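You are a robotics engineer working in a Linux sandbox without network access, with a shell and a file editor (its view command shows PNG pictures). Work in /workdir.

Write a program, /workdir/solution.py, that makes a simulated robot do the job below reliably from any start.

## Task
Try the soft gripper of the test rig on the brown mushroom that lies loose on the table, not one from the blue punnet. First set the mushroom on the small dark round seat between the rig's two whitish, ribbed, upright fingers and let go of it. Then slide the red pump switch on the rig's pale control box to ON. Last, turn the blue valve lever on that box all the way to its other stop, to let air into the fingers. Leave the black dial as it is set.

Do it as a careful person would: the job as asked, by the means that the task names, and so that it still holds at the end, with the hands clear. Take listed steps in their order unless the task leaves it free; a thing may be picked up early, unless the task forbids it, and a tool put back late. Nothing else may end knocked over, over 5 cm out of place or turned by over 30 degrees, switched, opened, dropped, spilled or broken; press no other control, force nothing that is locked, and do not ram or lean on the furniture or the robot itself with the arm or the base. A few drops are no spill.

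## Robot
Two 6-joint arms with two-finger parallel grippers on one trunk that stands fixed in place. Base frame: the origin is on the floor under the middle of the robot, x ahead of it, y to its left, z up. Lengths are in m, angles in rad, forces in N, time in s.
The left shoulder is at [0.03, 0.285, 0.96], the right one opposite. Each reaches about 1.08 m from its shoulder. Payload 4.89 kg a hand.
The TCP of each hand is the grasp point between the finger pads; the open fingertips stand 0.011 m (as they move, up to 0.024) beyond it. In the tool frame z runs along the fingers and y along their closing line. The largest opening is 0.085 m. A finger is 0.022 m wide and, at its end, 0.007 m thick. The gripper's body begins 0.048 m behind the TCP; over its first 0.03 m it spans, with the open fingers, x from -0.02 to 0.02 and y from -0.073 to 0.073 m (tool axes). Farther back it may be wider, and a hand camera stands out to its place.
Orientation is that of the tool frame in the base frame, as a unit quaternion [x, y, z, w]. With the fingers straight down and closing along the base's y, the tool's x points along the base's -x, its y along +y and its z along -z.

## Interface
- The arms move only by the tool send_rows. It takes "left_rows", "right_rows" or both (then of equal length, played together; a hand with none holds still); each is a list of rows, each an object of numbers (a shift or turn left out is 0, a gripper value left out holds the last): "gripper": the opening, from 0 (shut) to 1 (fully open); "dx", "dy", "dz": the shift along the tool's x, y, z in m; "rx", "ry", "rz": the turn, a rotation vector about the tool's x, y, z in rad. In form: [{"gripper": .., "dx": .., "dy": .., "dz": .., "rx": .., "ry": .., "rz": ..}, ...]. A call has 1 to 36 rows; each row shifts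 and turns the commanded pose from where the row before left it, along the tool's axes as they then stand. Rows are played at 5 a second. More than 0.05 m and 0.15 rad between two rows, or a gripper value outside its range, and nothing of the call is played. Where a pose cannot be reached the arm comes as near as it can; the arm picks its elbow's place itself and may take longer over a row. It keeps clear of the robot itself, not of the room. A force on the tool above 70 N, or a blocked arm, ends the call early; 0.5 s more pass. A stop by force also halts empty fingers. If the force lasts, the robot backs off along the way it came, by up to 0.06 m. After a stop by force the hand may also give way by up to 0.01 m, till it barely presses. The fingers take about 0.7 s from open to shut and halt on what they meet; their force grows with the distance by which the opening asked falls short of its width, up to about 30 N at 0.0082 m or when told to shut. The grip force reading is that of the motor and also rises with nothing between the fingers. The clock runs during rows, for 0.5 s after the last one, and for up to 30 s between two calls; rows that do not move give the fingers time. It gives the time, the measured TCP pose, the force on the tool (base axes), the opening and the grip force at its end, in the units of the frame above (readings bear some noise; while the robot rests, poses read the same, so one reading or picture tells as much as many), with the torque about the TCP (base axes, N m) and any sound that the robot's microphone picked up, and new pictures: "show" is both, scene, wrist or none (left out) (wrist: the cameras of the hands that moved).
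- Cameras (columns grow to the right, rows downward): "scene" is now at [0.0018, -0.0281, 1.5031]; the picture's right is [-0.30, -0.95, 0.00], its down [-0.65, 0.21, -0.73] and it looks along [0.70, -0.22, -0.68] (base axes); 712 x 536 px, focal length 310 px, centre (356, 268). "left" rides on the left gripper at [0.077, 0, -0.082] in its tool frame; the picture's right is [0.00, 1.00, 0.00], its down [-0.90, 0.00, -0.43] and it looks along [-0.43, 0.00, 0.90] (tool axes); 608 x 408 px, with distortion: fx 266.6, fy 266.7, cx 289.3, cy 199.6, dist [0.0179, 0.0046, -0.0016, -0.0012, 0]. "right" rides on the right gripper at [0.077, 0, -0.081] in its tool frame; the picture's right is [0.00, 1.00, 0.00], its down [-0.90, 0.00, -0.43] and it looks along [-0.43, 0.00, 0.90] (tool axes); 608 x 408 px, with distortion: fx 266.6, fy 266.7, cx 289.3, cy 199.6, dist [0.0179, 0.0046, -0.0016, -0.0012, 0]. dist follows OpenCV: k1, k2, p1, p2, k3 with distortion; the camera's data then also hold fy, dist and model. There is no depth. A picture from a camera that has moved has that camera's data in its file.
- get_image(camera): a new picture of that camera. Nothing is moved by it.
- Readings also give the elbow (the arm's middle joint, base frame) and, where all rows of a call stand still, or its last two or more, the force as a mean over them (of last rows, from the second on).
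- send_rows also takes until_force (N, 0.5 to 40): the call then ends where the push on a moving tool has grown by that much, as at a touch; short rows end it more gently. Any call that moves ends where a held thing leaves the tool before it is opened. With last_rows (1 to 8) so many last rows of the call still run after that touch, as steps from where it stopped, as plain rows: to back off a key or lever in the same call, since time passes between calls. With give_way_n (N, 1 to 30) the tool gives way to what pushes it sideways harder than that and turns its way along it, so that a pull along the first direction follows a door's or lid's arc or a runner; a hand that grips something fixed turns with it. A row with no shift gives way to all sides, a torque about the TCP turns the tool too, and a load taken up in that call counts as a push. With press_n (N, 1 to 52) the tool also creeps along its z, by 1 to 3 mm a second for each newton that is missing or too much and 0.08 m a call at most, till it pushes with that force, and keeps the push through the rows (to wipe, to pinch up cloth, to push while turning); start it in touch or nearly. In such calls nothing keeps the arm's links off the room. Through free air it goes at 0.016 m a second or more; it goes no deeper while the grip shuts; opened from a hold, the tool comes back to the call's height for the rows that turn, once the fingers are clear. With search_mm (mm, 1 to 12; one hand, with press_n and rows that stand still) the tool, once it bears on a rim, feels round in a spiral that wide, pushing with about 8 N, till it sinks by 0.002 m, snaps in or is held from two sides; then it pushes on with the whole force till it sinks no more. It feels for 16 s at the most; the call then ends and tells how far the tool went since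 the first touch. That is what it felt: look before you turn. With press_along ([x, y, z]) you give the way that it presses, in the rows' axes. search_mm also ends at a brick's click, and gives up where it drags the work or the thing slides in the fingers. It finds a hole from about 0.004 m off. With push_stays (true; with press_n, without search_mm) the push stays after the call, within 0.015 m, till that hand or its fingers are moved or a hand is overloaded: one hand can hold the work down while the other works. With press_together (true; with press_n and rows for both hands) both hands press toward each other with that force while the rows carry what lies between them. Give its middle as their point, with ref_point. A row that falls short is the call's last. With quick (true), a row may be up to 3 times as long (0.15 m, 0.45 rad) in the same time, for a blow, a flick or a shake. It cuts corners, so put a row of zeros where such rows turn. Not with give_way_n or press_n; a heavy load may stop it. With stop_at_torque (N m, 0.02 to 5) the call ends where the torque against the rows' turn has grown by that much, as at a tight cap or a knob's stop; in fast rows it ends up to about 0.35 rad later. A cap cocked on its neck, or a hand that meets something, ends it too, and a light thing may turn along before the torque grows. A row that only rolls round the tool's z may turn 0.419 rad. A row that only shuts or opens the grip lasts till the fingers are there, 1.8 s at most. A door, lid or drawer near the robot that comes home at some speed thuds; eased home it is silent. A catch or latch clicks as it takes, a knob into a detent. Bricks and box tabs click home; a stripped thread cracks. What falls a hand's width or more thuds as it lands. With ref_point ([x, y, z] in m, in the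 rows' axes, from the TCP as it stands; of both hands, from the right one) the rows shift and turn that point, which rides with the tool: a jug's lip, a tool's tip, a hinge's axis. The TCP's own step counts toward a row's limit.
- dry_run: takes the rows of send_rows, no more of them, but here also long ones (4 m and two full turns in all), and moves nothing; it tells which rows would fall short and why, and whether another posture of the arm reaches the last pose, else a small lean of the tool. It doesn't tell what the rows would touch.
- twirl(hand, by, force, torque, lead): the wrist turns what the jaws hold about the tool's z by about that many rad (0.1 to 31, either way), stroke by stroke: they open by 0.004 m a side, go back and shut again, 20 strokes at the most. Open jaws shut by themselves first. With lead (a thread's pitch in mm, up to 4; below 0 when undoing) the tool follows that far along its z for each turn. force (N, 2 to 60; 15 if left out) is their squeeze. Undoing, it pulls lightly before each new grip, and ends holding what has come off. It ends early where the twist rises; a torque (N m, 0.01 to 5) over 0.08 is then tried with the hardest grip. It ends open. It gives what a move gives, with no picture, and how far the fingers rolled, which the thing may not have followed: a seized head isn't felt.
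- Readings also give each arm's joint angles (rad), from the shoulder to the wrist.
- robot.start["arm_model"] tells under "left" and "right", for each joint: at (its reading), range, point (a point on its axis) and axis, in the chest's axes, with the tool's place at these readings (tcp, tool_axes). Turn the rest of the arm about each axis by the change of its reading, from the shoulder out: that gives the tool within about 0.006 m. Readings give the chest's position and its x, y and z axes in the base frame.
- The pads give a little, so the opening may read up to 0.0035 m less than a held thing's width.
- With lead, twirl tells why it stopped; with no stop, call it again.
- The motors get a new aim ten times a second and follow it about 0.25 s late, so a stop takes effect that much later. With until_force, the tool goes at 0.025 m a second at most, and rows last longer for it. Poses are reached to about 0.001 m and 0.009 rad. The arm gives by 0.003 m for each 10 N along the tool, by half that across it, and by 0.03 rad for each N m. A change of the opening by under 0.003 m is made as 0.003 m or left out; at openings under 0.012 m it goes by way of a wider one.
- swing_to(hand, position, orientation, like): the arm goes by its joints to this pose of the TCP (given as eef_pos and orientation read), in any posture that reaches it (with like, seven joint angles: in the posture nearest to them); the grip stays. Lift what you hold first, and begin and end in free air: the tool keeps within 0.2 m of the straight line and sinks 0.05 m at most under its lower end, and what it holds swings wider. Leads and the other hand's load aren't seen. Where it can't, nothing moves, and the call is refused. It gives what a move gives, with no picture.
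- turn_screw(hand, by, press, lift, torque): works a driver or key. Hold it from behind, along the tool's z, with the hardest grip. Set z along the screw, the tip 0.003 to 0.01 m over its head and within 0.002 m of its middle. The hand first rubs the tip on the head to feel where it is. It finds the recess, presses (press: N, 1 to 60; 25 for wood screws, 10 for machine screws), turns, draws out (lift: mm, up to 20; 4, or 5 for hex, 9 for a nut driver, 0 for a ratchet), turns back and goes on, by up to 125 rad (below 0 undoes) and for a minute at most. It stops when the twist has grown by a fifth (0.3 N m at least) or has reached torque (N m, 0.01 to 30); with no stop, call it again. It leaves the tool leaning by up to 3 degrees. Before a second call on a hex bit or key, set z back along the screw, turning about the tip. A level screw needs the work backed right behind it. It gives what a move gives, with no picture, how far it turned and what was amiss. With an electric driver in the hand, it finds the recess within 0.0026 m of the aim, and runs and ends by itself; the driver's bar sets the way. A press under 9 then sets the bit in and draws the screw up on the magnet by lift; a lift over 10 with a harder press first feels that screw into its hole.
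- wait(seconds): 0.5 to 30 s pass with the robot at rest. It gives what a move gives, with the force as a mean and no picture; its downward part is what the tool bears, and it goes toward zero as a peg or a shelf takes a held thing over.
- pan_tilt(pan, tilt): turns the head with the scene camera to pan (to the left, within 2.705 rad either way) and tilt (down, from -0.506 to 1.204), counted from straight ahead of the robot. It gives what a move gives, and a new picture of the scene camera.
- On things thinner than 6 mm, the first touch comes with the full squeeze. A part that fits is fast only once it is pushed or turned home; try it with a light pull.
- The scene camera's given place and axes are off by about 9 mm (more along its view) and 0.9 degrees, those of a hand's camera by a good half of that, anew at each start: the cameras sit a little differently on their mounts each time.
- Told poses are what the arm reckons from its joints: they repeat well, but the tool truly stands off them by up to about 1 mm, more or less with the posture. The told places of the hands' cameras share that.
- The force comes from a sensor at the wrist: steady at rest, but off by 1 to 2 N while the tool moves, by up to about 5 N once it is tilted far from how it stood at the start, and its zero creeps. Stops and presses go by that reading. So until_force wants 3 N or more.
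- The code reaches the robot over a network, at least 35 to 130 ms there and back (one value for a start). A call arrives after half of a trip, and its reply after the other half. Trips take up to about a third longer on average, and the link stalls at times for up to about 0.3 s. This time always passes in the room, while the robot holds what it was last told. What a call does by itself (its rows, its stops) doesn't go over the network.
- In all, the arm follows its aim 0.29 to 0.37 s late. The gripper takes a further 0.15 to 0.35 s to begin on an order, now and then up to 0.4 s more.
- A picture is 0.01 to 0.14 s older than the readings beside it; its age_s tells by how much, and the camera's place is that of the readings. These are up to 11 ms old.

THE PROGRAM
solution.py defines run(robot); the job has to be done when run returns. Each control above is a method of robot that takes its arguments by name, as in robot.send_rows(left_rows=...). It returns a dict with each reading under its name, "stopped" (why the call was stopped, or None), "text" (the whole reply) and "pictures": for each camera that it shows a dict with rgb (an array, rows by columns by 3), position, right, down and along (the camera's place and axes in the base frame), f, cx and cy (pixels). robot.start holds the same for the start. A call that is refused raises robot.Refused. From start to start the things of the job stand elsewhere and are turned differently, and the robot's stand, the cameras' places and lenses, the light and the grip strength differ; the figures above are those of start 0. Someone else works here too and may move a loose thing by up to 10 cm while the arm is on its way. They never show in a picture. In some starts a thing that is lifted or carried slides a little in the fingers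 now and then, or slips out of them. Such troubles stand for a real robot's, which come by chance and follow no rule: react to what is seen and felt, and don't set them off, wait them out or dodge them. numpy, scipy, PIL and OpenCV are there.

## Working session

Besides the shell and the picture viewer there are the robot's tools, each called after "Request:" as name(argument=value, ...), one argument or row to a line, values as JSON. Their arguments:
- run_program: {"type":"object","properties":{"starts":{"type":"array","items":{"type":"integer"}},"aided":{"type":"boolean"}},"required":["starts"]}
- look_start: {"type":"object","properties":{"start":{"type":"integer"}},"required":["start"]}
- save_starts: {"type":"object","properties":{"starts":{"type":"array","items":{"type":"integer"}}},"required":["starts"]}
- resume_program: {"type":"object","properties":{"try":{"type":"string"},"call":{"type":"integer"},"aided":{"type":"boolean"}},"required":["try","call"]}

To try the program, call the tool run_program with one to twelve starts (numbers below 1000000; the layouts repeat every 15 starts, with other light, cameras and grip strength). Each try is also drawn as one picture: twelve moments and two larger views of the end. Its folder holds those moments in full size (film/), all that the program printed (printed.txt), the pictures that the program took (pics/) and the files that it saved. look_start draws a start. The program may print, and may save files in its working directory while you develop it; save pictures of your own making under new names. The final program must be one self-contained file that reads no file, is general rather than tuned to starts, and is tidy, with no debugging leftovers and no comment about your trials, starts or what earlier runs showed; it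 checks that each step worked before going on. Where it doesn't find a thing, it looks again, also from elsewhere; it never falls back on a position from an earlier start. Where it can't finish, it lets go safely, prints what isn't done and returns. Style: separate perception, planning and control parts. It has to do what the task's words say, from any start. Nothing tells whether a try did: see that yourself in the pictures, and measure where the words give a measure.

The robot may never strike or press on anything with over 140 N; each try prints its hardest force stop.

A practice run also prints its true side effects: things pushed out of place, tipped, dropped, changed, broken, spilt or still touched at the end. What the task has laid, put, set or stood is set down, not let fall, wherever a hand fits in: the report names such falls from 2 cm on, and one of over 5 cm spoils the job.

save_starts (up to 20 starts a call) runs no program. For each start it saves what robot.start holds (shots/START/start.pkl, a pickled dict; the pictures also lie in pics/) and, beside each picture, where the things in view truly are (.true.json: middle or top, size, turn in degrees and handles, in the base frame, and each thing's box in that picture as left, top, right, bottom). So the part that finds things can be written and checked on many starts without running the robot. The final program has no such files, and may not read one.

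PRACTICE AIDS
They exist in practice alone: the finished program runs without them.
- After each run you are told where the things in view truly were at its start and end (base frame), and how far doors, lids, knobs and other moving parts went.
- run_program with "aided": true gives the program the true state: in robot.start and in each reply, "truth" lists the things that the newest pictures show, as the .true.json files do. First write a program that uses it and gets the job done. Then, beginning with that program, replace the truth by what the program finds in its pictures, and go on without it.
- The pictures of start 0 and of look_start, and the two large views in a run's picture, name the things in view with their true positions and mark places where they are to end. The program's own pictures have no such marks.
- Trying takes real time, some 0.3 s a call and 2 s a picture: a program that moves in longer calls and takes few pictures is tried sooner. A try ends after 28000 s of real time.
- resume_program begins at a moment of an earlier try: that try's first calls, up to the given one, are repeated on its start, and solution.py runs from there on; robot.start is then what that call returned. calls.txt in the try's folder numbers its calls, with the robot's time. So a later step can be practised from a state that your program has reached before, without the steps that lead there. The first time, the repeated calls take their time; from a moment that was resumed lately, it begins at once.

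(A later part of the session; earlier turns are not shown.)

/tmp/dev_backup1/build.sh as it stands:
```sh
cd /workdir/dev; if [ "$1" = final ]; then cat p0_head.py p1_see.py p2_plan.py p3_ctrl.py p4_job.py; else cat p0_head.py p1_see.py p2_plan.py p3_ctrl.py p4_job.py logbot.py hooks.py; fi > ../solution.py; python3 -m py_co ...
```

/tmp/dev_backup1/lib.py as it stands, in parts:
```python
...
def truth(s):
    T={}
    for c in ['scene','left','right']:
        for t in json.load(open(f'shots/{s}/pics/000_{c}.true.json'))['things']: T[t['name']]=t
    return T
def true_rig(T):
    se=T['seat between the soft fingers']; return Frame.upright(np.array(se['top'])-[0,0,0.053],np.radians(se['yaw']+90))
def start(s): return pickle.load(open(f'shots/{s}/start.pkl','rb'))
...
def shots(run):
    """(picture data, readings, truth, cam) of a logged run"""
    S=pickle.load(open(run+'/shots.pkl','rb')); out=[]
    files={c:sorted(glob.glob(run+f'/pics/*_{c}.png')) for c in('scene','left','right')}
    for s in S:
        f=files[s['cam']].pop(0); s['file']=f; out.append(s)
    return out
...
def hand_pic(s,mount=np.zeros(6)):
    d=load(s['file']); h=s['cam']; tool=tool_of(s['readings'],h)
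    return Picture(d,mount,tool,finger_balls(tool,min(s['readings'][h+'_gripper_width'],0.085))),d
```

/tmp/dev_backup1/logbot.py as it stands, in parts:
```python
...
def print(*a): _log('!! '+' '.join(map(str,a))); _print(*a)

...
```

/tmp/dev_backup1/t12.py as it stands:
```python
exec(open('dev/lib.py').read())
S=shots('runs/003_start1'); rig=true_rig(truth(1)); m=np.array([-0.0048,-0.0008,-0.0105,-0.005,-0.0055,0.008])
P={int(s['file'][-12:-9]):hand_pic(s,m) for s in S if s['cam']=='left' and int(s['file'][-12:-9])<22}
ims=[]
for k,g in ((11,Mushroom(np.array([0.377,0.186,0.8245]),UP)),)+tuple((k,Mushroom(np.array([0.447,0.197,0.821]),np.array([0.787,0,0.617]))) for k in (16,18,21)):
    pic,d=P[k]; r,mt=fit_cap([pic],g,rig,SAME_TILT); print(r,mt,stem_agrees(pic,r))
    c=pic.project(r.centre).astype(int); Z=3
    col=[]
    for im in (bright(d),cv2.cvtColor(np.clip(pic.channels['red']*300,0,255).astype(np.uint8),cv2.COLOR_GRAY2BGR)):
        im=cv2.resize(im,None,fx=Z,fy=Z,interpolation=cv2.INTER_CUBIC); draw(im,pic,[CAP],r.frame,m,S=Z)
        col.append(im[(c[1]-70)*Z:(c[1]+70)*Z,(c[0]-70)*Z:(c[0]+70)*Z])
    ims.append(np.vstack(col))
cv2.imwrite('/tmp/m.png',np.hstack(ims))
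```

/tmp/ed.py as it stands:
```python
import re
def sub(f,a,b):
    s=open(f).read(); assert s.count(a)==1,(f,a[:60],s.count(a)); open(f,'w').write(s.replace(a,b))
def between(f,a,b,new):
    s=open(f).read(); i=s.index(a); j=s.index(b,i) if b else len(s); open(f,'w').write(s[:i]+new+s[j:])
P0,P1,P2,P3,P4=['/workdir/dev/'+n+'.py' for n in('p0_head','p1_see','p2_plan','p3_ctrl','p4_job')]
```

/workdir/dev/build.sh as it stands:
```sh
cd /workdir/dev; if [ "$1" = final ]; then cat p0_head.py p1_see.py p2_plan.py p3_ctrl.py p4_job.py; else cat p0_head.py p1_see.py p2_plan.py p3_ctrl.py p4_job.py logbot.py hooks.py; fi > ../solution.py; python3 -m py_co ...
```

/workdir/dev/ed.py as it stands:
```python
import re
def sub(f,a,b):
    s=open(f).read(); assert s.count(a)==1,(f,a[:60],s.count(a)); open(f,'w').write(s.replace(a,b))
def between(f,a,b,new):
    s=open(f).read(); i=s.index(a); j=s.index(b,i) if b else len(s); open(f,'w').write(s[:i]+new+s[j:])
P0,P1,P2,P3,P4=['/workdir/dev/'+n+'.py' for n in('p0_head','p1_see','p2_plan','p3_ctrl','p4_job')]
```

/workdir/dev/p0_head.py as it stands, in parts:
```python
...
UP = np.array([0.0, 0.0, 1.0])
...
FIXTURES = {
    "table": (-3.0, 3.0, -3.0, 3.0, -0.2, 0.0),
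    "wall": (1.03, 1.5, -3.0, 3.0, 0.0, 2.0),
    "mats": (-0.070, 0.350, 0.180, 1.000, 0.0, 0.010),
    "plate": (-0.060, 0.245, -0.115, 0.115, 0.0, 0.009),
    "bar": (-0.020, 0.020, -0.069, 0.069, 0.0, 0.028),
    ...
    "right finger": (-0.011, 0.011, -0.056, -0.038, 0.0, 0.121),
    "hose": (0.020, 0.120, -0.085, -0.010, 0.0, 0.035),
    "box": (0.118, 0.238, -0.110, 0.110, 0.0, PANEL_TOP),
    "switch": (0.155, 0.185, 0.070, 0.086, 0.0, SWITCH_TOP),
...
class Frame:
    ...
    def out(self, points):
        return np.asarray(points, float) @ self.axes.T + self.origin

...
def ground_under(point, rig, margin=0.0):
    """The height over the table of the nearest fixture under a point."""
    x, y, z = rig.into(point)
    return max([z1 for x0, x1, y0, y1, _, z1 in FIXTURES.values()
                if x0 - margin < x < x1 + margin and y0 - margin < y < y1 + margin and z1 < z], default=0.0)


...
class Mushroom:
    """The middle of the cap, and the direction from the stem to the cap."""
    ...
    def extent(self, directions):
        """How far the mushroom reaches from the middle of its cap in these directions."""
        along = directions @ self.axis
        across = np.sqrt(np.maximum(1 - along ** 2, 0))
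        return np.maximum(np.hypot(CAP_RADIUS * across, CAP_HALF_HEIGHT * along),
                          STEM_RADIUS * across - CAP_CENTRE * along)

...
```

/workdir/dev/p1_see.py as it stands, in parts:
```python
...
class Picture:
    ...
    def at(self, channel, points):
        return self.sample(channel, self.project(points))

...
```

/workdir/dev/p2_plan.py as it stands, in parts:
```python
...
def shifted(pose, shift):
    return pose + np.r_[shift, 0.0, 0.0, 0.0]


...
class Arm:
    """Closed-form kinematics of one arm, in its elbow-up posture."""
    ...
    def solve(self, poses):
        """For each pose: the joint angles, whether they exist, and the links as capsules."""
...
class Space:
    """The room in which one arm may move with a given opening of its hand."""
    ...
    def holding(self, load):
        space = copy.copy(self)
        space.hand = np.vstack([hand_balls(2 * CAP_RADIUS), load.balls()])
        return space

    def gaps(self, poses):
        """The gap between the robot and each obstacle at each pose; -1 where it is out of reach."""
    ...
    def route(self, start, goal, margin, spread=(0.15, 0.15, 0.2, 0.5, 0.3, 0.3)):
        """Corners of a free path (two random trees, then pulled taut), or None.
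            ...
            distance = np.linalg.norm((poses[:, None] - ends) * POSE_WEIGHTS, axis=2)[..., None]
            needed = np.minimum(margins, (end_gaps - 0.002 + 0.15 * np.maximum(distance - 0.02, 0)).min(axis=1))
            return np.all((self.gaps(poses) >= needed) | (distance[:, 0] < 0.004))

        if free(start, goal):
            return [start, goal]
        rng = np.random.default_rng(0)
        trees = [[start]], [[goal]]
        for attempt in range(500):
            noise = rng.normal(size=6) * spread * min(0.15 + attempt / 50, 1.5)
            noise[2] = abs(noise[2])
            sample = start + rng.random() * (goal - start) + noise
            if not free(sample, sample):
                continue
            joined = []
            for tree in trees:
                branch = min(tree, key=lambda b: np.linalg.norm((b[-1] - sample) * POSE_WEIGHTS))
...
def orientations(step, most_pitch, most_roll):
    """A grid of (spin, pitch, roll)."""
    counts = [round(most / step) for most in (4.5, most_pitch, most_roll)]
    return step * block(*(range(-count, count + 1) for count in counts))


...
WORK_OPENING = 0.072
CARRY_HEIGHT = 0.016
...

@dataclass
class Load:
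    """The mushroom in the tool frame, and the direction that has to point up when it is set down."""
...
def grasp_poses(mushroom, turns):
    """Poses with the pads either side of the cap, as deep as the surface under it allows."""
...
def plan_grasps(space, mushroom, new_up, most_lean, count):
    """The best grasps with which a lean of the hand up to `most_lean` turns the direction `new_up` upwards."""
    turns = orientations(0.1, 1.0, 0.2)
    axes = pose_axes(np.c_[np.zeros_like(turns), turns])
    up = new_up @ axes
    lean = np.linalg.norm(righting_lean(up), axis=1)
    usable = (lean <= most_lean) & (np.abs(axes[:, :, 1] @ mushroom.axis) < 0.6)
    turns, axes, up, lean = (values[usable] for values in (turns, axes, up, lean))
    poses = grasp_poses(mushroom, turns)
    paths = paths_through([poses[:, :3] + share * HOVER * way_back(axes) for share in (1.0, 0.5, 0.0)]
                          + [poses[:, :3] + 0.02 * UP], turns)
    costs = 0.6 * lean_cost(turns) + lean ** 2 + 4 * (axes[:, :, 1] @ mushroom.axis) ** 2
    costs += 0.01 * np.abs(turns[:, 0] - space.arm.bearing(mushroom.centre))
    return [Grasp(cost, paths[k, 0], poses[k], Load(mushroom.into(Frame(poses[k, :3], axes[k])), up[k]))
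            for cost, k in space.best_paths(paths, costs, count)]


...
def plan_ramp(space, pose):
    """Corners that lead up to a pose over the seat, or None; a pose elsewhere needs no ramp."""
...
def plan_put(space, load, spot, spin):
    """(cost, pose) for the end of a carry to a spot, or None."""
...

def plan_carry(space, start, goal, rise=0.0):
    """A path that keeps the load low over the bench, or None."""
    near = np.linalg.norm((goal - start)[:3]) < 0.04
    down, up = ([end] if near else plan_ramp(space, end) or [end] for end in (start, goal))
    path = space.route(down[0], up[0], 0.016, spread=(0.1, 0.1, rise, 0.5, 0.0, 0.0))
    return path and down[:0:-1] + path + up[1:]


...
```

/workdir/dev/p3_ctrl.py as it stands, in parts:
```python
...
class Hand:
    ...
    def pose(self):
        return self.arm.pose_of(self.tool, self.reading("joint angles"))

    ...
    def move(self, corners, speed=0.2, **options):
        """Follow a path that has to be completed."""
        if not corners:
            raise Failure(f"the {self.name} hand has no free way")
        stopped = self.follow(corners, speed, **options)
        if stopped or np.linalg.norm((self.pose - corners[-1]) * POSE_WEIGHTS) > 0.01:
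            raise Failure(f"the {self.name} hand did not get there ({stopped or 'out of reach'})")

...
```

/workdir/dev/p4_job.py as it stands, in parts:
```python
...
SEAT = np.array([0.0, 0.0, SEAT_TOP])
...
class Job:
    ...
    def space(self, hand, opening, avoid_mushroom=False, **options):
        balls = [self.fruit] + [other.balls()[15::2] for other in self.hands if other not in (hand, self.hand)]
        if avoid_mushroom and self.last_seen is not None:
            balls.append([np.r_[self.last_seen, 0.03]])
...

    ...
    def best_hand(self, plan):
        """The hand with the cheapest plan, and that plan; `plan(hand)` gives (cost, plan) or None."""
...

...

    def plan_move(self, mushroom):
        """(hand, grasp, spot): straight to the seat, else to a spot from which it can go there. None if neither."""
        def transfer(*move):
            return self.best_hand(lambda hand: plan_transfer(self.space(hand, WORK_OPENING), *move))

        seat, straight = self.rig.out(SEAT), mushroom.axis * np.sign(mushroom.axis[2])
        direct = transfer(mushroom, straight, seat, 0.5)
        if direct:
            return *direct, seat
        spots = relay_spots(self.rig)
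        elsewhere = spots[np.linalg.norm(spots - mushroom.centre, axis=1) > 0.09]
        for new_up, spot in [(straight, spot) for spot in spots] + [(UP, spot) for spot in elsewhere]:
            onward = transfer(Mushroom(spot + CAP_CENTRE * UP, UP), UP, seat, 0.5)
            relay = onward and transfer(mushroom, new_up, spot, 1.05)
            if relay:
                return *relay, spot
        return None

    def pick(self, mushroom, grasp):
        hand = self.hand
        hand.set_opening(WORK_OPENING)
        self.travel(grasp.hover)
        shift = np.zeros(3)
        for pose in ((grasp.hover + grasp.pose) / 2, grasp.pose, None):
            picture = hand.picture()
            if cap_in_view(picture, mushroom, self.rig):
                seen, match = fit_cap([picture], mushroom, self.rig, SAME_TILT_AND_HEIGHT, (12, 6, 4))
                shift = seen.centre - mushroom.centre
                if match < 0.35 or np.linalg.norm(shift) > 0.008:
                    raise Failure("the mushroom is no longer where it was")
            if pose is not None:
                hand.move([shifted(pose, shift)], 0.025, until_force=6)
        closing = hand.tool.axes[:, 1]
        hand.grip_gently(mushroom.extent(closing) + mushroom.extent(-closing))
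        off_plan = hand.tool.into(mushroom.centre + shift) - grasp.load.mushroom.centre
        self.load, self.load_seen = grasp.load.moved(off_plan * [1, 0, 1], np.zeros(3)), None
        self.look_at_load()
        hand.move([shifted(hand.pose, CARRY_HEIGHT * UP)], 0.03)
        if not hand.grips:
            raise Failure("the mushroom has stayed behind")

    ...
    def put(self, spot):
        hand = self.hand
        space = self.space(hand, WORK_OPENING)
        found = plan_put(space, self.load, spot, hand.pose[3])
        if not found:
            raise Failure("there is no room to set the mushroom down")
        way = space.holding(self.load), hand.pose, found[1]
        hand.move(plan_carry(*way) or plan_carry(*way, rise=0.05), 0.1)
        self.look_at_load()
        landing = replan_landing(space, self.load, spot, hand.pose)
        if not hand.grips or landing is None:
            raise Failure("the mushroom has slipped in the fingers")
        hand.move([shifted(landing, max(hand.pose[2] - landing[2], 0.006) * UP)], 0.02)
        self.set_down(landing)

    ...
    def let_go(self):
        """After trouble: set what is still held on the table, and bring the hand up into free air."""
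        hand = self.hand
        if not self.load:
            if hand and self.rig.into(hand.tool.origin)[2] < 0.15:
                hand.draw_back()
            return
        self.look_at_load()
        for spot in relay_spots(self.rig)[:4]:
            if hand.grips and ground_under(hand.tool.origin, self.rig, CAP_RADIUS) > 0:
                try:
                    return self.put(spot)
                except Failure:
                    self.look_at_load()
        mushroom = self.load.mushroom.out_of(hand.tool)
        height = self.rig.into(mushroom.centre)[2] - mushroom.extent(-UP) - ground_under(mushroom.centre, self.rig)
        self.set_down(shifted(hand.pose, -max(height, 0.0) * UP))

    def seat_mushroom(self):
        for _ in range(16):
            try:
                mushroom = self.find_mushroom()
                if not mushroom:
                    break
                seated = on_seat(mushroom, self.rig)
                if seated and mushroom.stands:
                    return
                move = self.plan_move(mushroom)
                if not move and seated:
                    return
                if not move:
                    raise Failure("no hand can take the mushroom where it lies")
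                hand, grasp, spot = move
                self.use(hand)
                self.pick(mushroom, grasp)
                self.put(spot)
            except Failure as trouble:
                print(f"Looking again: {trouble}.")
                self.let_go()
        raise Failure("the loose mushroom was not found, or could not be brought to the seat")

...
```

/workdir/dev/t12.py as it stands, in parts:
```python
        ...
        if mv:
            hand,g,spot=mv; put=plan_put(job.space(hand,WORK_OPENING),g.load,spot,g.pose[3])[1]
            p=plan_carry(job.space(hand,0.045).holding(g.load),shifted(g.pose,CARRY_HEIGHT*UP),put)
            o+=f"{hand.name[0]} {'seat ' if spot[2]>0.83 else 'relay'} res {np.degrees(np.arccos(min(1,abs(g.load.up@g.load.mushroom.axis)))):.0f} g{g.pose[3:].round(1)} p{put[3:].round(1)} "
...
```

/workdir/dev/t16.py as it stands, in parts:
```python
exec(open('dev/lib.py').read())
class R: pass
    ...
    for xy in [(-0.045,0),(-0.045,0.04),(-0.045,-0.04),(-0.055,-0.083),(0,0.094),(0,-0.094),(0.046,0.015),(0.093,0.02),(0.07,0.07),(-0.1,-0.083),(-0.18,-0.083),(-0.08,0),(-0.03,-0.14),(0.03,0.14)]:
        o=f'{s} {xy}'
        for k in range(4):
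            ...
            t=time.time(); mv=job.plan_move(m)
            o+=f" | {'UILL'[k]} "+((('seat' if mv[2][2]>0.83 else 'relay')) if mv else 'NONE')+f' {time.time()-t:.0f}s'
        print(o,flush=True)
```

```bash
cd /workdir; cat > /tmp/e10.py <<'E'
exec(open('/workdir/dev/ed.py').read())
sub(P2,'''    usable = (lean <= most_lean) & (np.abs(axes[:, :, 1] @ mushroom.axis) < 0.6)
    turns, axes, up, lean = (values[usable] for''','''    turns, axes, up, lean = (values[lean <= most_lean] for''')
between(P2,'def plan_carry','@dataclass\nclass Stroke','''def plan_carry(space, start, goal, may_rise):
    """A path that keeps the load low over the bench, or None; it goes over things only if it may and must."""
    near = np.linalg.norm((goal - start)[:3]) < 0.04
    down, up = ([end] if near else plan_ramp(space, end) or [end] for end in (start, goal))
    for rise in (0.0, 0.06) if may_rise else (0.0,):
        path = space.route(down[0], up[0], 0.016, spread=(0.1, 0.1, rise, 0.5, 0.0, 0.0))
        if path:
            return down[:0:-1] + path + up[1:]
    return None


def plan_transfer(space, mushroom, new_up, spots, most_lean, may_rise=False):
    """(cost, (grasp, spot)) for setting the mushroom, `new_up` upwards, on the first spot it can go to, or None."""
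    grasps = plan_grasps(space, mushroom, new_up, most_lean, 16)
    for spot in spots:
        puts = [(grasp, plan_put(space, grasp.load, spot, grasp.pose[3])) for grasp in grasps]
        options = [(grasp.cost + put[0], grasp, put[1]) for grasp, put in puts if put]
        for cost, grasp, end in sorted(options, key=lambda option: option[0])[:2]:
            if plan_carry(space.holding(grasp.load), shifted(grasp.pose, CARRY_HEIGHT * UP), end, may_rise):
                return cost, (grasp, spot)
    return None


def relay_spots(rig):
    """Places on the bench in front of the rig where the mushroom can be set down and taken anew."""
    return rig.out([(-0.12, 0.06, 0.0), (-0.12, 0.15, 0.0), (-0.18, 0.02, 0.0), (-0.19, 0.11, 0.0)])


''')
sub(P2,'for attempt in range(500):','for attempt in range(300):')
between(P4,'    def plan_move(self','    def pick(self','''    def plan_move(self, mushroom):
        """(hand, (grasp, spot)) or None: straight to the seat, else stood up or just brought nearer on the bench."""
        def transfer(*how):
            return self.best_hand(lambda hand: plan_transfer(self.space(hand, WORK_OPENING), mushroom, *how))

        straight, spots = mushroom.axis * np.sign(mushroom.axis[2]), relay_spots(self.rig)
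        return (transfer(straight, [self.rig.out(SEAT)], 0.5)
                or not mushroom.stands and transfer(straight, spots, 1.05)
                or transfer(UP, spots[np.linalg.norm(spots - mushroom.centre, axis=1) > 0.06], 1.05, True))

''')
sub(P4,'''        way = space.holding(self.load), hand.pose, found[1]
        hand.move(plan_carry(*way) or plan_carry(*way, rise=0.05), 0.1)
''','''        hand.move(plan_carry(space.holding(self.load), hand.pose, found[1], may_rise=True), 0.1)
''')
sub(P4,'hand, grasp, spot = move','hand, (grasp, spot) = move')
sub(P4,'relay_spots(self.rig)[:4]','relay_spots(self.rig)')
sub('/workdir/dev/t16.py','mv[2][2]','mv[1][1][2]')
sub('/workdir/dev/t12.py','hand,g,spot=mv','hand,(g,spot)=mv'); sub('/workdir/dev/t12.py','*UP),put)','*UP),put,True)')
E
python3 /tmp/e10.py; sh dev/build.sh
(OMP_NUM_THREADS=1 timeout 560 python3 dev/t16.py 7 > /tmp/o0 2>&1 &  OMP_NUM_THREADS=1 timeout 560 python3 dev/t16.py 0 > /tmp/o1 2>&1; wait); cat /tmp/o0 /tmp/o1
```

```text
1513 ../solution.py
7 (-0.045, 0) | U seat 2s | I seat 2s | L seat 1s | L relay 5s
7 (-0.045, 0.04) | U seat 2s | I seat 2s | L relay 7s | L relay 5s
7 (-0.045, -0.04) | U seat 2s | I seat 2s | L seat 1s | L seat 1s
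7 (-0.055, -0.083) | U seat 2s | I seat 2s | L relay 6s | L relay 2s
7 (0, 0.094) | U seat 2s | I seat 2s | L relay 18s | L seat 1s
7 (0, -0.094) | U NONE 4s | I NONE 3s | L NONE 4s | L NONE 4s
7 (0.046, 0.015) | U NONE 4s | I NONE 4s | L NONE 5s | L NONE 4s
7 (0.093, 0.02) | U NONE 3s | I NONE 3s | L NONE 4s | L NONE 4s
7 (0.07, 0.07) | U seat 3s | I relay 7s | L relay 13s | L relay 14s
7 (-0.1, -0.083) | U seat 2s | I seat 2s | L seat 1s | L seat 1s
7 (-0.18, -0.083) | U seat 2s | I seat 2s | L relay 5s | L seat 1s
7 (-0.08, 0) | U seat 2s | I seat 2s | L seat 1s | L relay 3s
7 (-0.03, -0.14) | U NONE 3s | I NONE 3s | L NONE 3s | L NONE 3s
7 (0.03, 0.14) | U seat 2s | I seat 2s | L seat 1s | L seat 1s
0 (-0.045, 0) | U seat 2s | I seat 2s | L relay 5s | L relay 1s
0 (-0.045, 0.04) | U seat 2s | I seat 2s | L relay 1s | L relay 1s
0 (-0.045, -0.04) | U seat 2s | I seat 2s | L relay 6s | L relay 6s
0 (-0.055, -0.083) | U seat 2s | I seat 3s | L relay 8s | L relay 6s
0 (0, 0.094) | U seat 2s | I seat 2s | L relay 5s | L relay 1s
0 (0, -0.094) | U relay 8s | I relay 7s | L NONE 13s | L relay 7s
0 (0.046, 0.015) | U NONE 4s | I NONE 4s | L NONE 5s | L NONE 4s
0 (0.093, 0.02) | U NONE 4s | I NONE 4s | L NONE 5s | L NONE 5s
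0 (0.07, 0.07) | U relay 7s | I relay 6s | L relay 7s | L relay 7s
0 (-0.1, -0.083) | U seat 2s | I seat 2s | L relay 4s | L relay 4s
0 (-0.18, -0.083) | U seat 1s | I seat 1s | L seat 1s | L relay 3s
0 (-0.08, 0) | U seat 2s | I seat 2s | L relay 2s | L relay 1s
0 (-0.03, -0.14) | U NONE 4s | I NONE 4s | L NONE 4s | L NONE 5s
0 (0.03, 0.14) | U seat 2s | I seat 2s | L relay 5s | L relay 4s
```

```bash
cd /workdir; cat > /tmp/h.py <<'E'
exec(open('dev/lib.py').read())
S=shots('runs/009_start7'); P=[s for s in S[3:] if s['cam']!='scene'][1]; p,d=hand_pic(P,np.array([4.1,-0.8,-2.9,2.3,6.2,3.8])/1000); rig=true_rig(truth(7))
for x in np.arange(0.03,0.115,0.01):
    ys=np.arange(-0.1,0.02,0.001); print(round(x,2),ys[p.at('blue',rig.out(np.c_[ys*0+x,ys,ys*0+0.021])).argmax()].round(3),end='; ')
print()
names=list(FIXTURES)
for s in (7,0,3):
  rig=true_rig(truth(s)); st=start(s)
  for xy in [(0,-0.094),(0.046,0.015),(0.093,0.02),(-0.03,-0.14)]:
    m=Mushroom(rig.out([*xy,0.02]),UP); m.centre[2]=0.8+m.extent(-UP)+ground_under(m.centre,rig); o=f'{s} {xy}'
    for op in (0.072,0.06):
      best=[]
      for h in('left','right'):
        sp=Space(Arm(h,st),rig,[],op); poses=grasp_poses(m,orientations(0.1,1.0,0.3)); poses=poses[sp.arm.solve(poses)[1]]
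        g=np.vstack([sp.gaps(poses[i:i+500]) for i in range(0,len(poses),500)]); k=g.min(axis=1).argmax()
        best.append((g[k].min().round(4),h[0],poses[k,3:].round(1).tolist(),[names[j] for j in np.argsort(g[k])[:2]]))
      o+=f' | {max(best)}'
    print(o.replace('np.float64',''))
E
python3 /tmp/h.py
```

```text
0.03 -0.022; 0.04 -0.021; 0.05 -0.024; 0.06 -0.032; 0.07 -0.048; 0.08 -0.059; 0.09 -0.067; 0.1 -0.071; 0.11 -0.072; 
7 (0, -0.094) | ((0.0001), 'l', [-1.2, 0.2, 0.3], ['tester', 'right finger']) | ((-0.0005), 'l', [-2.1, -0.1, 0.3], ['bar', 'tester'])
7 (0.046, 0.015) | ((0.0032), 'l', [0.2, -0.4, -0.3], ['hose', 'bar']) | ((-0.0013), 'l', [0.0, -0.3, -0.3], ['hose', 'left finger'])
7 (0.093, 0.02) | ((0.0035), 'l', [-3.2, -0.2, 0.3], ['hose', 'plate']) | ((-0.0013), 'l', [-3.4, -0.3, 0.3], ['hose', 'box'])
7 (-0.03, -0.14) | ((0.0021), 'r', [-0.4, -0.7, 0.2], ['tester', 'cord']) | ((0.0025), 'r', [-0.5, -0.7, 0.1], ['tester foot', 'plate'])
0 (0, -0.094) | ((0.0091), 'r', [1.6, -0.3, -0.3], ['plate', 'right finger']) | ((0.0063), 'r', [1.5, -0.2, -0.3], ['right finger', 'plate'])
0 (0.046, 0.015) | ((0.0034), 'r', [-2.7, -0.3, -0.3], ['hose', 'plate']) | ((-0.0013), 'r', [-2.7, -0.3, -0.3], ['hose', 'plate'])
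0 (0.093, 0.02) | ((0.0035), 'r', [0.7, -0.2, 0.3], ['hose', 'plate']) | ((-0.0008), 'r', [0.4, -0.5, 0.3], ['hose', 'box'])
0 (-0.03, -0.14) | ((0.0031), 'l', [-1.9, -0.6, 0.1], ['tester', 'socket']) | ((0.0031), 'l', [-1.9, -0.6, 0.1], ['tester', 'plate'])
3 (0, -0.094) | ((0.0016), 'r', [-1.4, -0.6, 0.3], ['hose', 'tester lever']) | ((0.0026), 'r', [-2.7, -0.7, -0.3], ['cord', 'plate'])
3 (0.046, 0.015) | ((-0.003), 'r', [-1.4, -0.3, -0.2], ['hose', 'seat']) | ((-0.0023), 'r', [-1.5, -0.1, -0.3], ['seat', 'tester lever'])
3 (0.093, 0.02) | ((0.0035), 'l', [2.4, -0.2, 0.3], ['hose', 'plate']) | ((-0.0007), 'l', [2.0, -0.4, 0.3], ['hose', 'box'])
3 (-0.03, -0.14) | ((0.0046), 'r', [-0.3, -0.5, 0.3], ['cord', 'table']) | ((0.0046), 'r', [-0.3, -0.5, 0.3], ['cord', 'table'])
```

```bash
cd /workdir; cat > /tmp/e11.py <<'E'
exec(open('/workdir/dev/ed.py').read())
sub(P0,'''    "hose": (0.020, 0.120, -0.085, -0.010, 0.0, 0.035),
''','''    "hose at the bar": (0.020, 0.058, -0.032, -0.016, 0.0, 0.028),
    "hose bend": (0.055, 0.085, -0.066, -0.026, 0.0, 0.030),
    "hose at the box": (0.080, 0.120, -0.078, -0.055, 0.0, 0.035),
''')
sub(P2,'orientations(0.1, 1.0, 0.2)','orientations(0.1, 1.0, 0.3)')
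E
python3 /tmp/e11.py; sh dev/build.sh
sed -i 's/for xy in \[.*\]:/for xy in [(0,-0.094),(0.046,0.015),(0.046,-0.02),(0.093,0.02),(0.093,-0.03),(-0.03,-0.14)]:/' dev/t16.py
(OMP_NUM_THREADS=1 timeout 560 python3 dev/t16.py 7 > /tmp/o0 2>&1 &  OMP_NUM_THREADS=1 timeout 560 python3 dev/t16.py 0 > /tmp/o1 2>&1; wait); cat /tmp/o0 /tmp/o1
```

```text
1515 ../solution.py
7 (0, -0.094) | U NONE 5s | I NONE 5s | L NONE 6s | L NONE 5s
7 (0.046, 0.015) | U NONE 5s | I NONE 5s | L NONE 6s | L NONE 5s
7 (0.046, -0.02) | U relay 8s | I relay 7s | L relay 8s | L relay 14s
7 (0.093, 0.02) | U relay 7s | I relay 7s | L relay 5s | L relay 12s
7 (0.093, -0.03) | U relay 6s | I NONE 4s | L relay 6s | L relay 5s
7 (-0.03, -0.14) | U NONE 5s | I NONE 5s | L NONE 5s | L NONE 5s
0 (0, -0.094) | U relay 10s | I relay 13s | L relay 10s | L relay 10s
0 (0.046, 0.015) | U relay 9s | I NONE 6s | L relay 8s | L relay 8s
0 (0.046, -0.02) | U relay 9s | I relay 8s | L relay 10s | L relay 10s
0 (0.093, 0.02) | U relay 8s | I relay 8s | L seat 1s | L relay 8s
0 (0.093, -0.03) | U relay 8s | I NONE 6s | L relay 8s | L relay 11s
0 (-0.03, -0.14) | U NONE 6s | I NONE 6s | L NONE 7s | L NONE 7s
```

Request:
run_program(
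  starts=[15,16,18,20,28],
  aided=true,
)

```text
start 15: the program ran to its end; ended at 141 s after 67 calls; force stops 0; side effects: none; picture: runs/011_start15/film.png
truly, at the start (base frame, m): brown mushroom middle [0.925, 0.016, 0.819], turned 110.0 degrees; seat between the soft fingers top [0.739, -0.039, 0.853], turned 135.0 degrees; air pump switch middle [0.68, -0.209, 0.897], slid to 0.0 (shut 0.0, open 0.016); air valve middle [0.576, -0.116, 0.901], turned to -50.0 degrees (shut -50.0, open 50.0); tester lever middle [0.649, 0.197, 1.122], turned to -0.0 degrees (shut 0.0, open 90.0); finger rig plug middle [0.441, -0.018, 0.915], turned 135.0 degrees; pressure regulator middle [0.624, -0.161, 0.898], turned to 120.0 degrees (shut 0.0, open 270.0); finger rig cord middle [0.497, -0.015, 0.818]; force gauge middle [0.749, 0.225, 1.042], slid to -0.0 (shut 0.0, open 0.065)
truly, at the end (base frame, m): brown mushroom middle [0.74, -0.04, 0.873], turned 48.0 degrees; seat between the soft fingers top [0.739, -0.039, 0.853], turned 135.0 degrees; air pump switch middle [0.668, -0.22, 0.897], slid to 0.016 (shut 0.0, open 0.016); air valve middle [0.562, -0.103, 0.901], turned to 50.0 degrees (shut -50.0, open 50.0)
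truly, parts that move: air pump switch slides from 0 (shut) to 16 (open) mm: 0 at the start, 0 to 16 on the way, 16 at the end; air valve turns from -50 (shut) to 50 (open) degrees: -50 at the start, -50 to 50 on the way, 50 at the end; tester lever turns from 0 (shut) to 90 (open) degrees: -0 at the start, -0 to -0 on the way, -0 at the end; pressure regulator turns from 0 (shut) to 270 (open) degrees: 120 at the start, 120 to 120 on the way, 120 at the end; force gauge slides from 0 (shut) to 65 (open) mm: -0 at the start, -0 to -0 on the way, -0 at the end; right soft finger tip turns from 0 (shut) to 40 (open) degrees: -0 at the start, -0 to 12.8 on the way, 12.8 at the end; left soft finger tip turns from 0 (shut) to 40 (open) degrees: -0 at the start, -0 to 12.8 on the way, 12.8 at the end; right soft finger upper link turns from 0 (shut) to 40 (open) degrees: -0.1 at the start, -0.1 to 12 on the way, 12 at the end
Done: the mushroom is on the seat, the pump is on and the valve is open.

start 16: the program ran to its end; ended at 142 s after 67 calls; force stops 0; side effects: none; picture: runs/011_start16/film.png
truly, at the start (base frame, m): brown mushroom middle [0.377, 0.186, 0.819], turned 75.0 degrees; seat between the soft fingers top [0.705, -0.1, 0.853], turned -90.0 degrees; air pump switch middle [0.867, -0.022, 0.897], slid to 0.0 (shut 0.0, open 0.016); air valve middle [0.875, -0.16, 0.901], turned to -50.0 degrees (shut -50.0, open 50.0); tester lever middle [0.602, -0.33, 1.122], turned to -0.0 degrees (shut 0.0, open 90.0); force gauge middle [0.511, -0.28, 1.042], slid to -0.0 (shut 0.0, open 0.065); gauge zero key middle [0.478, -0.296, 0.995], slid to -0.0 (shut 0.0, open 0.002); gauge power key middle [0.478, -0.264, 0.995], slid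 to -0.0 (shut 0.0, open 0.002); lime middle [0.481, 0.377, 0.824]; left soft finger tip middle [0.705, -0.054, 0.908], turned to -0.0 degrees (shut 0.0, open 40.0); left soft finger upper link middle [0.705, -0.053, 0.885], turned to -0.1 degrees (shut 0.0, open 40.0); right soft finger tip middle [0.705, -0.146, 0.908], turned to -0.0 degrees (shut 0.0, open 40.0)
truly, at the end (base frame, m): brown mushroom middle [0.706, -0.1, 0.873], turned 73.0 degrees; seat between the soft fingers top [0.705, -0.1, 0.853], turned -90.0 degrees; air pump switch middle [0.883, -0.022, 0.897], slid to 0.016 (shut 0.0, open 0.016); air valve middle [0.875, -0.18, 0.901], turned to 50.0 degrees (shut -50.0, open 50.0); tester lever middle [0.602, -0.33, 1.122], turned to -0.0 degrees (shut 0.0, open 90.0); force gauge middle [0.511, -0.28, 1.042], slid to -0.0 (shut 0.0, open 0.065); gauge zero key middle [0.478, -0.296, 0.995], slid to -0.0 (shut 0.0, open 0.002); gauge power key middle [0.478, -0.264, 0.995], slid to -0.0 (shut 0.0, open 0.002)
truly, parts that move: air pump switch slides from 0 (shut) to 16 (open) mm: 0 at the start, 0 to 16 on the way, 16 at the end; air valve turns from -50 (shut) to 50 (open) degrees: -50 at the start, -50 to 50 on the way, 50 at the end; tester lever turns from 0 (shut) to 90 (open) degrees: -0 at the start, -0 to -0 on the way, -0 at the end; force gauge slides from 0 (shut) to 65 (open) mm: -0 at the start, -0 to -0 on the way, -0 at the end; gauge zero key slides from 0 (shut) to 2 (open) mm: -0 at the start, -0 to -0 on the way, -0 at the end; gauge power key slides from 0 (shut) to 2 (open) mm: -0 at the start, -0 to -0 on the way, -0 at the end; left soft finger tip turns from 0 (shut) to 40 (open) degrees: -0 at the start, -0 to 12.8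 on the way, 12.8 at the end; left soft finger upper link turns from 0 (shut) to 40 (open) degrees: -0.1 at the start, -0.1 to 12.1 on the way, 12.1 at the end
Done: the mushroom is on the seat, the pump is on and the valve is open.

start 18: the program ran to its end; ended at 172 s after 74 calls; force stops 0; side effects: none; picture: runs/011_start18/film.png
truly, at the start (base frame, m): brown mushroom middle [0.773, 0.302, 0.819], turned -151.0 degrees; seat between the soft fingers top [0.675, -0.18, 0.853], turned -135.0 degrees; air pump switch middle [0.845, -0.24, 0.897], slid to 0.0 (shut 0.0, open 0.016); air valve middle [0.753, -0.343, 0.901], turned to -50.0 degrees (shut -50.0, open 50.0); tester lever middle [0.439, -0.27, 1.122], turned to -0.0 degrees (shut 0.0, open 90.0); force gauge middle [0.411, -0.171, 1.042], slid to -0.0 (shut 0.0, open 0.065); gauge power key middle [0.399, -0.136, 0.995], slid to -0.0 (shut 0.0, open 0.002); gauge zero key middle [0.376, -0.159, 0.995], slid to -0.0 (shut 0.0, open 0.002); finger rig plug middle [0.655, -0.478, 0.915], turned -135.0 degrees; left soft finger tip middle [0.708, -0.148, 0.908], turned to -0.0 degrees (shut 0.0, open 40.0); right soft finger tip middle [0.643, -0.213, 0.908], turned to -0.0 degrees (shut 0.0, open 40.0); left soft finger upper link middle [0.709, -0.147, 0.885], turned to -0.1 degrees (shut 0.0, open 40.0); right soft finger upper link middle [0.642, -0.213, 0.885], turned to -0.1 degrees (shut 0.0, open 40.0); left soft finger lower link middle [0.709, -0.147, 0.862], turned to -0.1 degrees (shut 0.0, open 40.0); right soft finger lower link middle [0.642, -0.214, 0.862], turned to -0.1 degrees (shut 0.0, open 40.0); left soft finger root middle [0.709, -0.147, 0.839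], turned to -0.2 degrees (shut 0.0, open 40.0)
truly, at the end (base frame, m): brown mushroom middle [0.675, -0.182, 0.873], turned -138.0 degrees; seat between the soft fingers top [0.675, -0.18, 0.853], turned -135.0 degrees; air pump switch middle [0.856, -0.251, 0.897], slid to 0.016 (shut 0.0, open 0.016); air valve middle [0.739, -0.357, 0.901], turned to 50.0 degrees (shut -50.0, open 50.0); tester lever middle [0.439, -0.27, 1.122], turned to -0.0 degrees (shut 0.0, open 90.0)
truly, parts that move: air pump switch slides from 0 (shut) to 16 (open) mm: 0 at the start, 0 to 16 on the way, 16 at the end; air valve turns from -50 (shut) to 50 (open) degrees: -50 at the start, -50 to 50 on the way, 50 at the end; tester lever turns from 0 (shut) to 90 (open) degrees: -0 at the start, -0 to -0 on the way, -0 at the end; force gauge slides from 0 (shut) to 65 (open) mm: -0 at the start, -0 to -0 on the way, -0 at the end; gauge power key slides from 0 (shut) to 2 (open) mm: -0 at the start, -0 to -0 on the way, -0 at the end; gauge zero key slides from 0 (shut) to 2 (open) mm: -0 at the start, -0 to -0 on the way, -0 at the end; left soft finger tip turns from 0 (shut) to 40 (open) degrees: -0 at the start, -0 to 12.8 on the way, 12.8 at the end; right soft finger tip turns from 0 (shut) to 40 (open) degrees: -0 at the start, -0 to 12.8 on the way, 12.8 at the end
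Done: the mushroom is on the seat, the pump is on and the valve is open.

start 20: the program ran to its end; ended at 174 s after 74 calls; force stops 0; side effects: none; picture: runs/011_start20/film.png
truly, at the start (base frame, m): brown mushroom middle [0.806, 0.368, 0.819], turned -51.0 degrees; seat between the soft fingers top [0.675, -0.18, 0.853], turned -135.0 degrees; air pump switch middle [0.845, -0.24, 0.897], slid to 0.0 (shut 0.0, open 0.016); air valve middle [0.753, -0.343, 0.901], turned to -50.0 degrees (shut -50.0, open 50.0); tester lever middle [0.439, -0.27, 1.122], turned to -0.0 degrees (shut 0.0, open 90.0); force gauge middle [0.411, -0.171, 1.042], slid to -0.0 (shut 0.0, open 0.065); gauge power key middle [0.399, -0.136, 0.995], slid to -0.0 (shut 0.0, open 0.002); gauge zero key middle [0.376, -0.158, 0.995], slid to -0.0 (shut 0.0, open 0.002); finger rig plug middle [0.655, -0.478, 0.915], turned -135.0 degrees; right soft finger tip middle [0.643, -0.213, 0.908], turned to -0.0 degrees (shut 0.0, open 40.0); right soft finger upper link middle [0.642, -0.213, 0.885], turned to -0.1 degrees (shut 0.0, open 40.0); right soft finger lower link middle [0.642, -0.213, 0.862], turned to -0.1 degrees (shut 0.0, open 40.0); left soft finger tip middle [0.708, -0.148, 0.908], turned to -0.0 degrees (shut 0.0, open 40.0); right soft finger root middle [0.642, -0.213, 0.839], turned to -0.2 degrees (shut 0.0, open 40.0); finger rig cord middle [0.652, -0.422, 0.818]; pressure regulator middle [0.798, -0.295, 0.898], turned to 120.0 degrees (shut 0.0, open 270.0)
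truly, at the end (base frame, m): brown mushroom middle [0.677, -0.184, 0.873], turned -107.0 degrees; seat between the soft fingers top [0.675, -0.18, 0.853], turned -135.0 degrees; air pump switch middle [0.856, -0.251, 0.897], slid to 0.016 (shut 0.0, open 0.016); air valve middle [0.739, -0.357, 0.901], turned to 50.0 degrees (shut -50.0, open 50.0); tester lever middle [0.439, -0.27, 1.122], turned to -0.0 degrees (shut 0.0, open 90.0)
truly, parts that move: air pump switch slides from 0 (shut) to 16 (open) mm: 0 at the start, 0 to 16 on the way, 16 at the end; air valve turns from -50 (shut) to 50 (open) degrees: -50 at the start, -50 to 50 on the way, 50 at the end; tester lever turns from 0 (shut) to 90 (open) degrees: -0 at the start, -0 to -0 on the way, -0 at the end; force gauge slides from 0 (shut) to 65 (open) mm: -0 at the start, -0 to -0 on the way, -0 at the end; gauge power key slides from 0 (shut) to 2 (open) mm: -0 at the start, -0 to -0 on the way, -0 at the end; gauge zero key slides from 0 (shut) to 2 (open) mm: -0 at the start, -0 to -0 on the way, -0 at the end; right soft finger tip turns from 0 (shut) to 40 (open) degrees: -0 at the start, -0 to 12.8 on the way, 12.8 at the end; right soft finger upper link turns from 0 (shut) to 40 (open) degrees: -0.1 at the start, -0.1 to 11.8 on the way, 11.8 at the end
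Done: the mushroom is on the seat, the pump is on and the valve is open.

start 28: the program ran to its end; ended at 591 s after 317 calls; force stops 0; side effects: mushroom broken; picture: runs/011_start28/film.png
truly, at the start (base frame, m): brown mushroom middle [1.023, 0.027, 0.819], turned -4.0 degrees; seat between the soft fingers top [0.668, 0.032, 0.853], turned 135.0 degrees; air pump switch middle [0.609, -0.138, 0.897], slid to 0.0 (shut 0.0, open 0.016); air valve middle [0.505, -0.046, 0.901], turned to -50.0 degrees (shut -50.0, open 50.0); tester lever middle [0.578, 0.268, 1.122], turned to -0.0 degrees (shut 0.0, open 90.0); force gauge middle [0.678, 0.296, 1.042], slid to -0.0 (shut 0.0, open 0.065); right soft finger tip middle [0.636, 0.064, 0.908], turned to -0.0 degrees (shut 0.0, open 40.0); finger rig plug middle [0.37, 0.052, 0.915], turned 135.0 degrees; right soft finger upper link middle [0.635, 0.065, 0.885], turned to -0.1 degrees (shut 0.0, open 40.0); right soft finger lower link middle [0.635, 0.065, 0.862], turned to -0.1 degrees (shut 0.0, open 40.0); right soft finger root middle [0.635, 0.065, 0.839], turned to -0.2 degrees (shut 0.0, open 40.0); left soft finger tip middle [0.701, -0.001, 0.908], turned to -0.0 degrees (shut 0.0, open 40.0); finger rig cord middle [0.426, 0.056, 0.818]; left soft finger upper link middle [0.701, -0.001, 0.885], turned to -0.1 degrees (shut 0.0, open 40.0); pressure regulator middle [0.553, -0.091, 0.898], turned to 120.0 degrees (shut 0.0, open 270.0); air hose middle [0.587, 0.014, 0.821]
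truly, at the end (base frame, m): brown mushroom middle [0.666, 0.032, 0.873], turned 49.0 degrees; seat between the soft fingers top [0.668, 0.032, 0.853], turned 135.0 degrees; air pump switch middle [0.598, -0.149, 0.897], slid to 0.016 (shut 0.0, open 0.016); air valve middle [0.492, -0.032, 0.901], turned to 50.0 degrees (shut -50.0, open 50.0); tester lever middle [0.578, 0.268, 1.122], turned to -0.0 degrees (shut 0.0, open 90.0)
truly, parts that move: air pump switch slides from 0 (shut) to 16 (open) mm: 0 at the start, 0 to 16 on the way, 16 at the end; air valve turns from -50 (shut) to 50 (open) degrees: -50 at the start, -50 to 50 on the way, 50 at the end; tester lever turns from 0 (shut) to 90 (open) degrees: -0 at the start, -0 to -0 on the way, -0 at the end; force gauge slides from 0 (shut) to 65 (open) mm: -0 at the start, -0 to -0 on the way, -0 at the end; right soft finger tip turns from 0 (shut) to 40 (open) degrees: -0 at the start, -0 to 12.8 on the way, 12.8 at the end; right soft finger upper link turns from 0 (shut) to 40 (open) degrees: -0.1 at the start, -0.1 to 11.9 on the way, 11.9 at the end; right soft finger lower link turns from 0 (shut) to 40 (open) degrees: -0.1 at the start, -0.1 to 10.7 on the way, 10.7 at the end; right soft finger root turns from 0 (shut) to 40 (open) degrees: -0.2 at the start, -0.2 to 10.1 on the way, 9.5 at the end
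Looking again: the mushroom is no longer where it was.
Looking again: the fingers met nothing.
Looking again: the fingers met nothing.
Looking again: the fingers met nothing.
Looking again: the fingers met nothing.
Looking again: the fingers met nothing.
Looking again: the fingers met nothing.
Done: the mushroom is on the seat, the pump is on and the valve is open.
```

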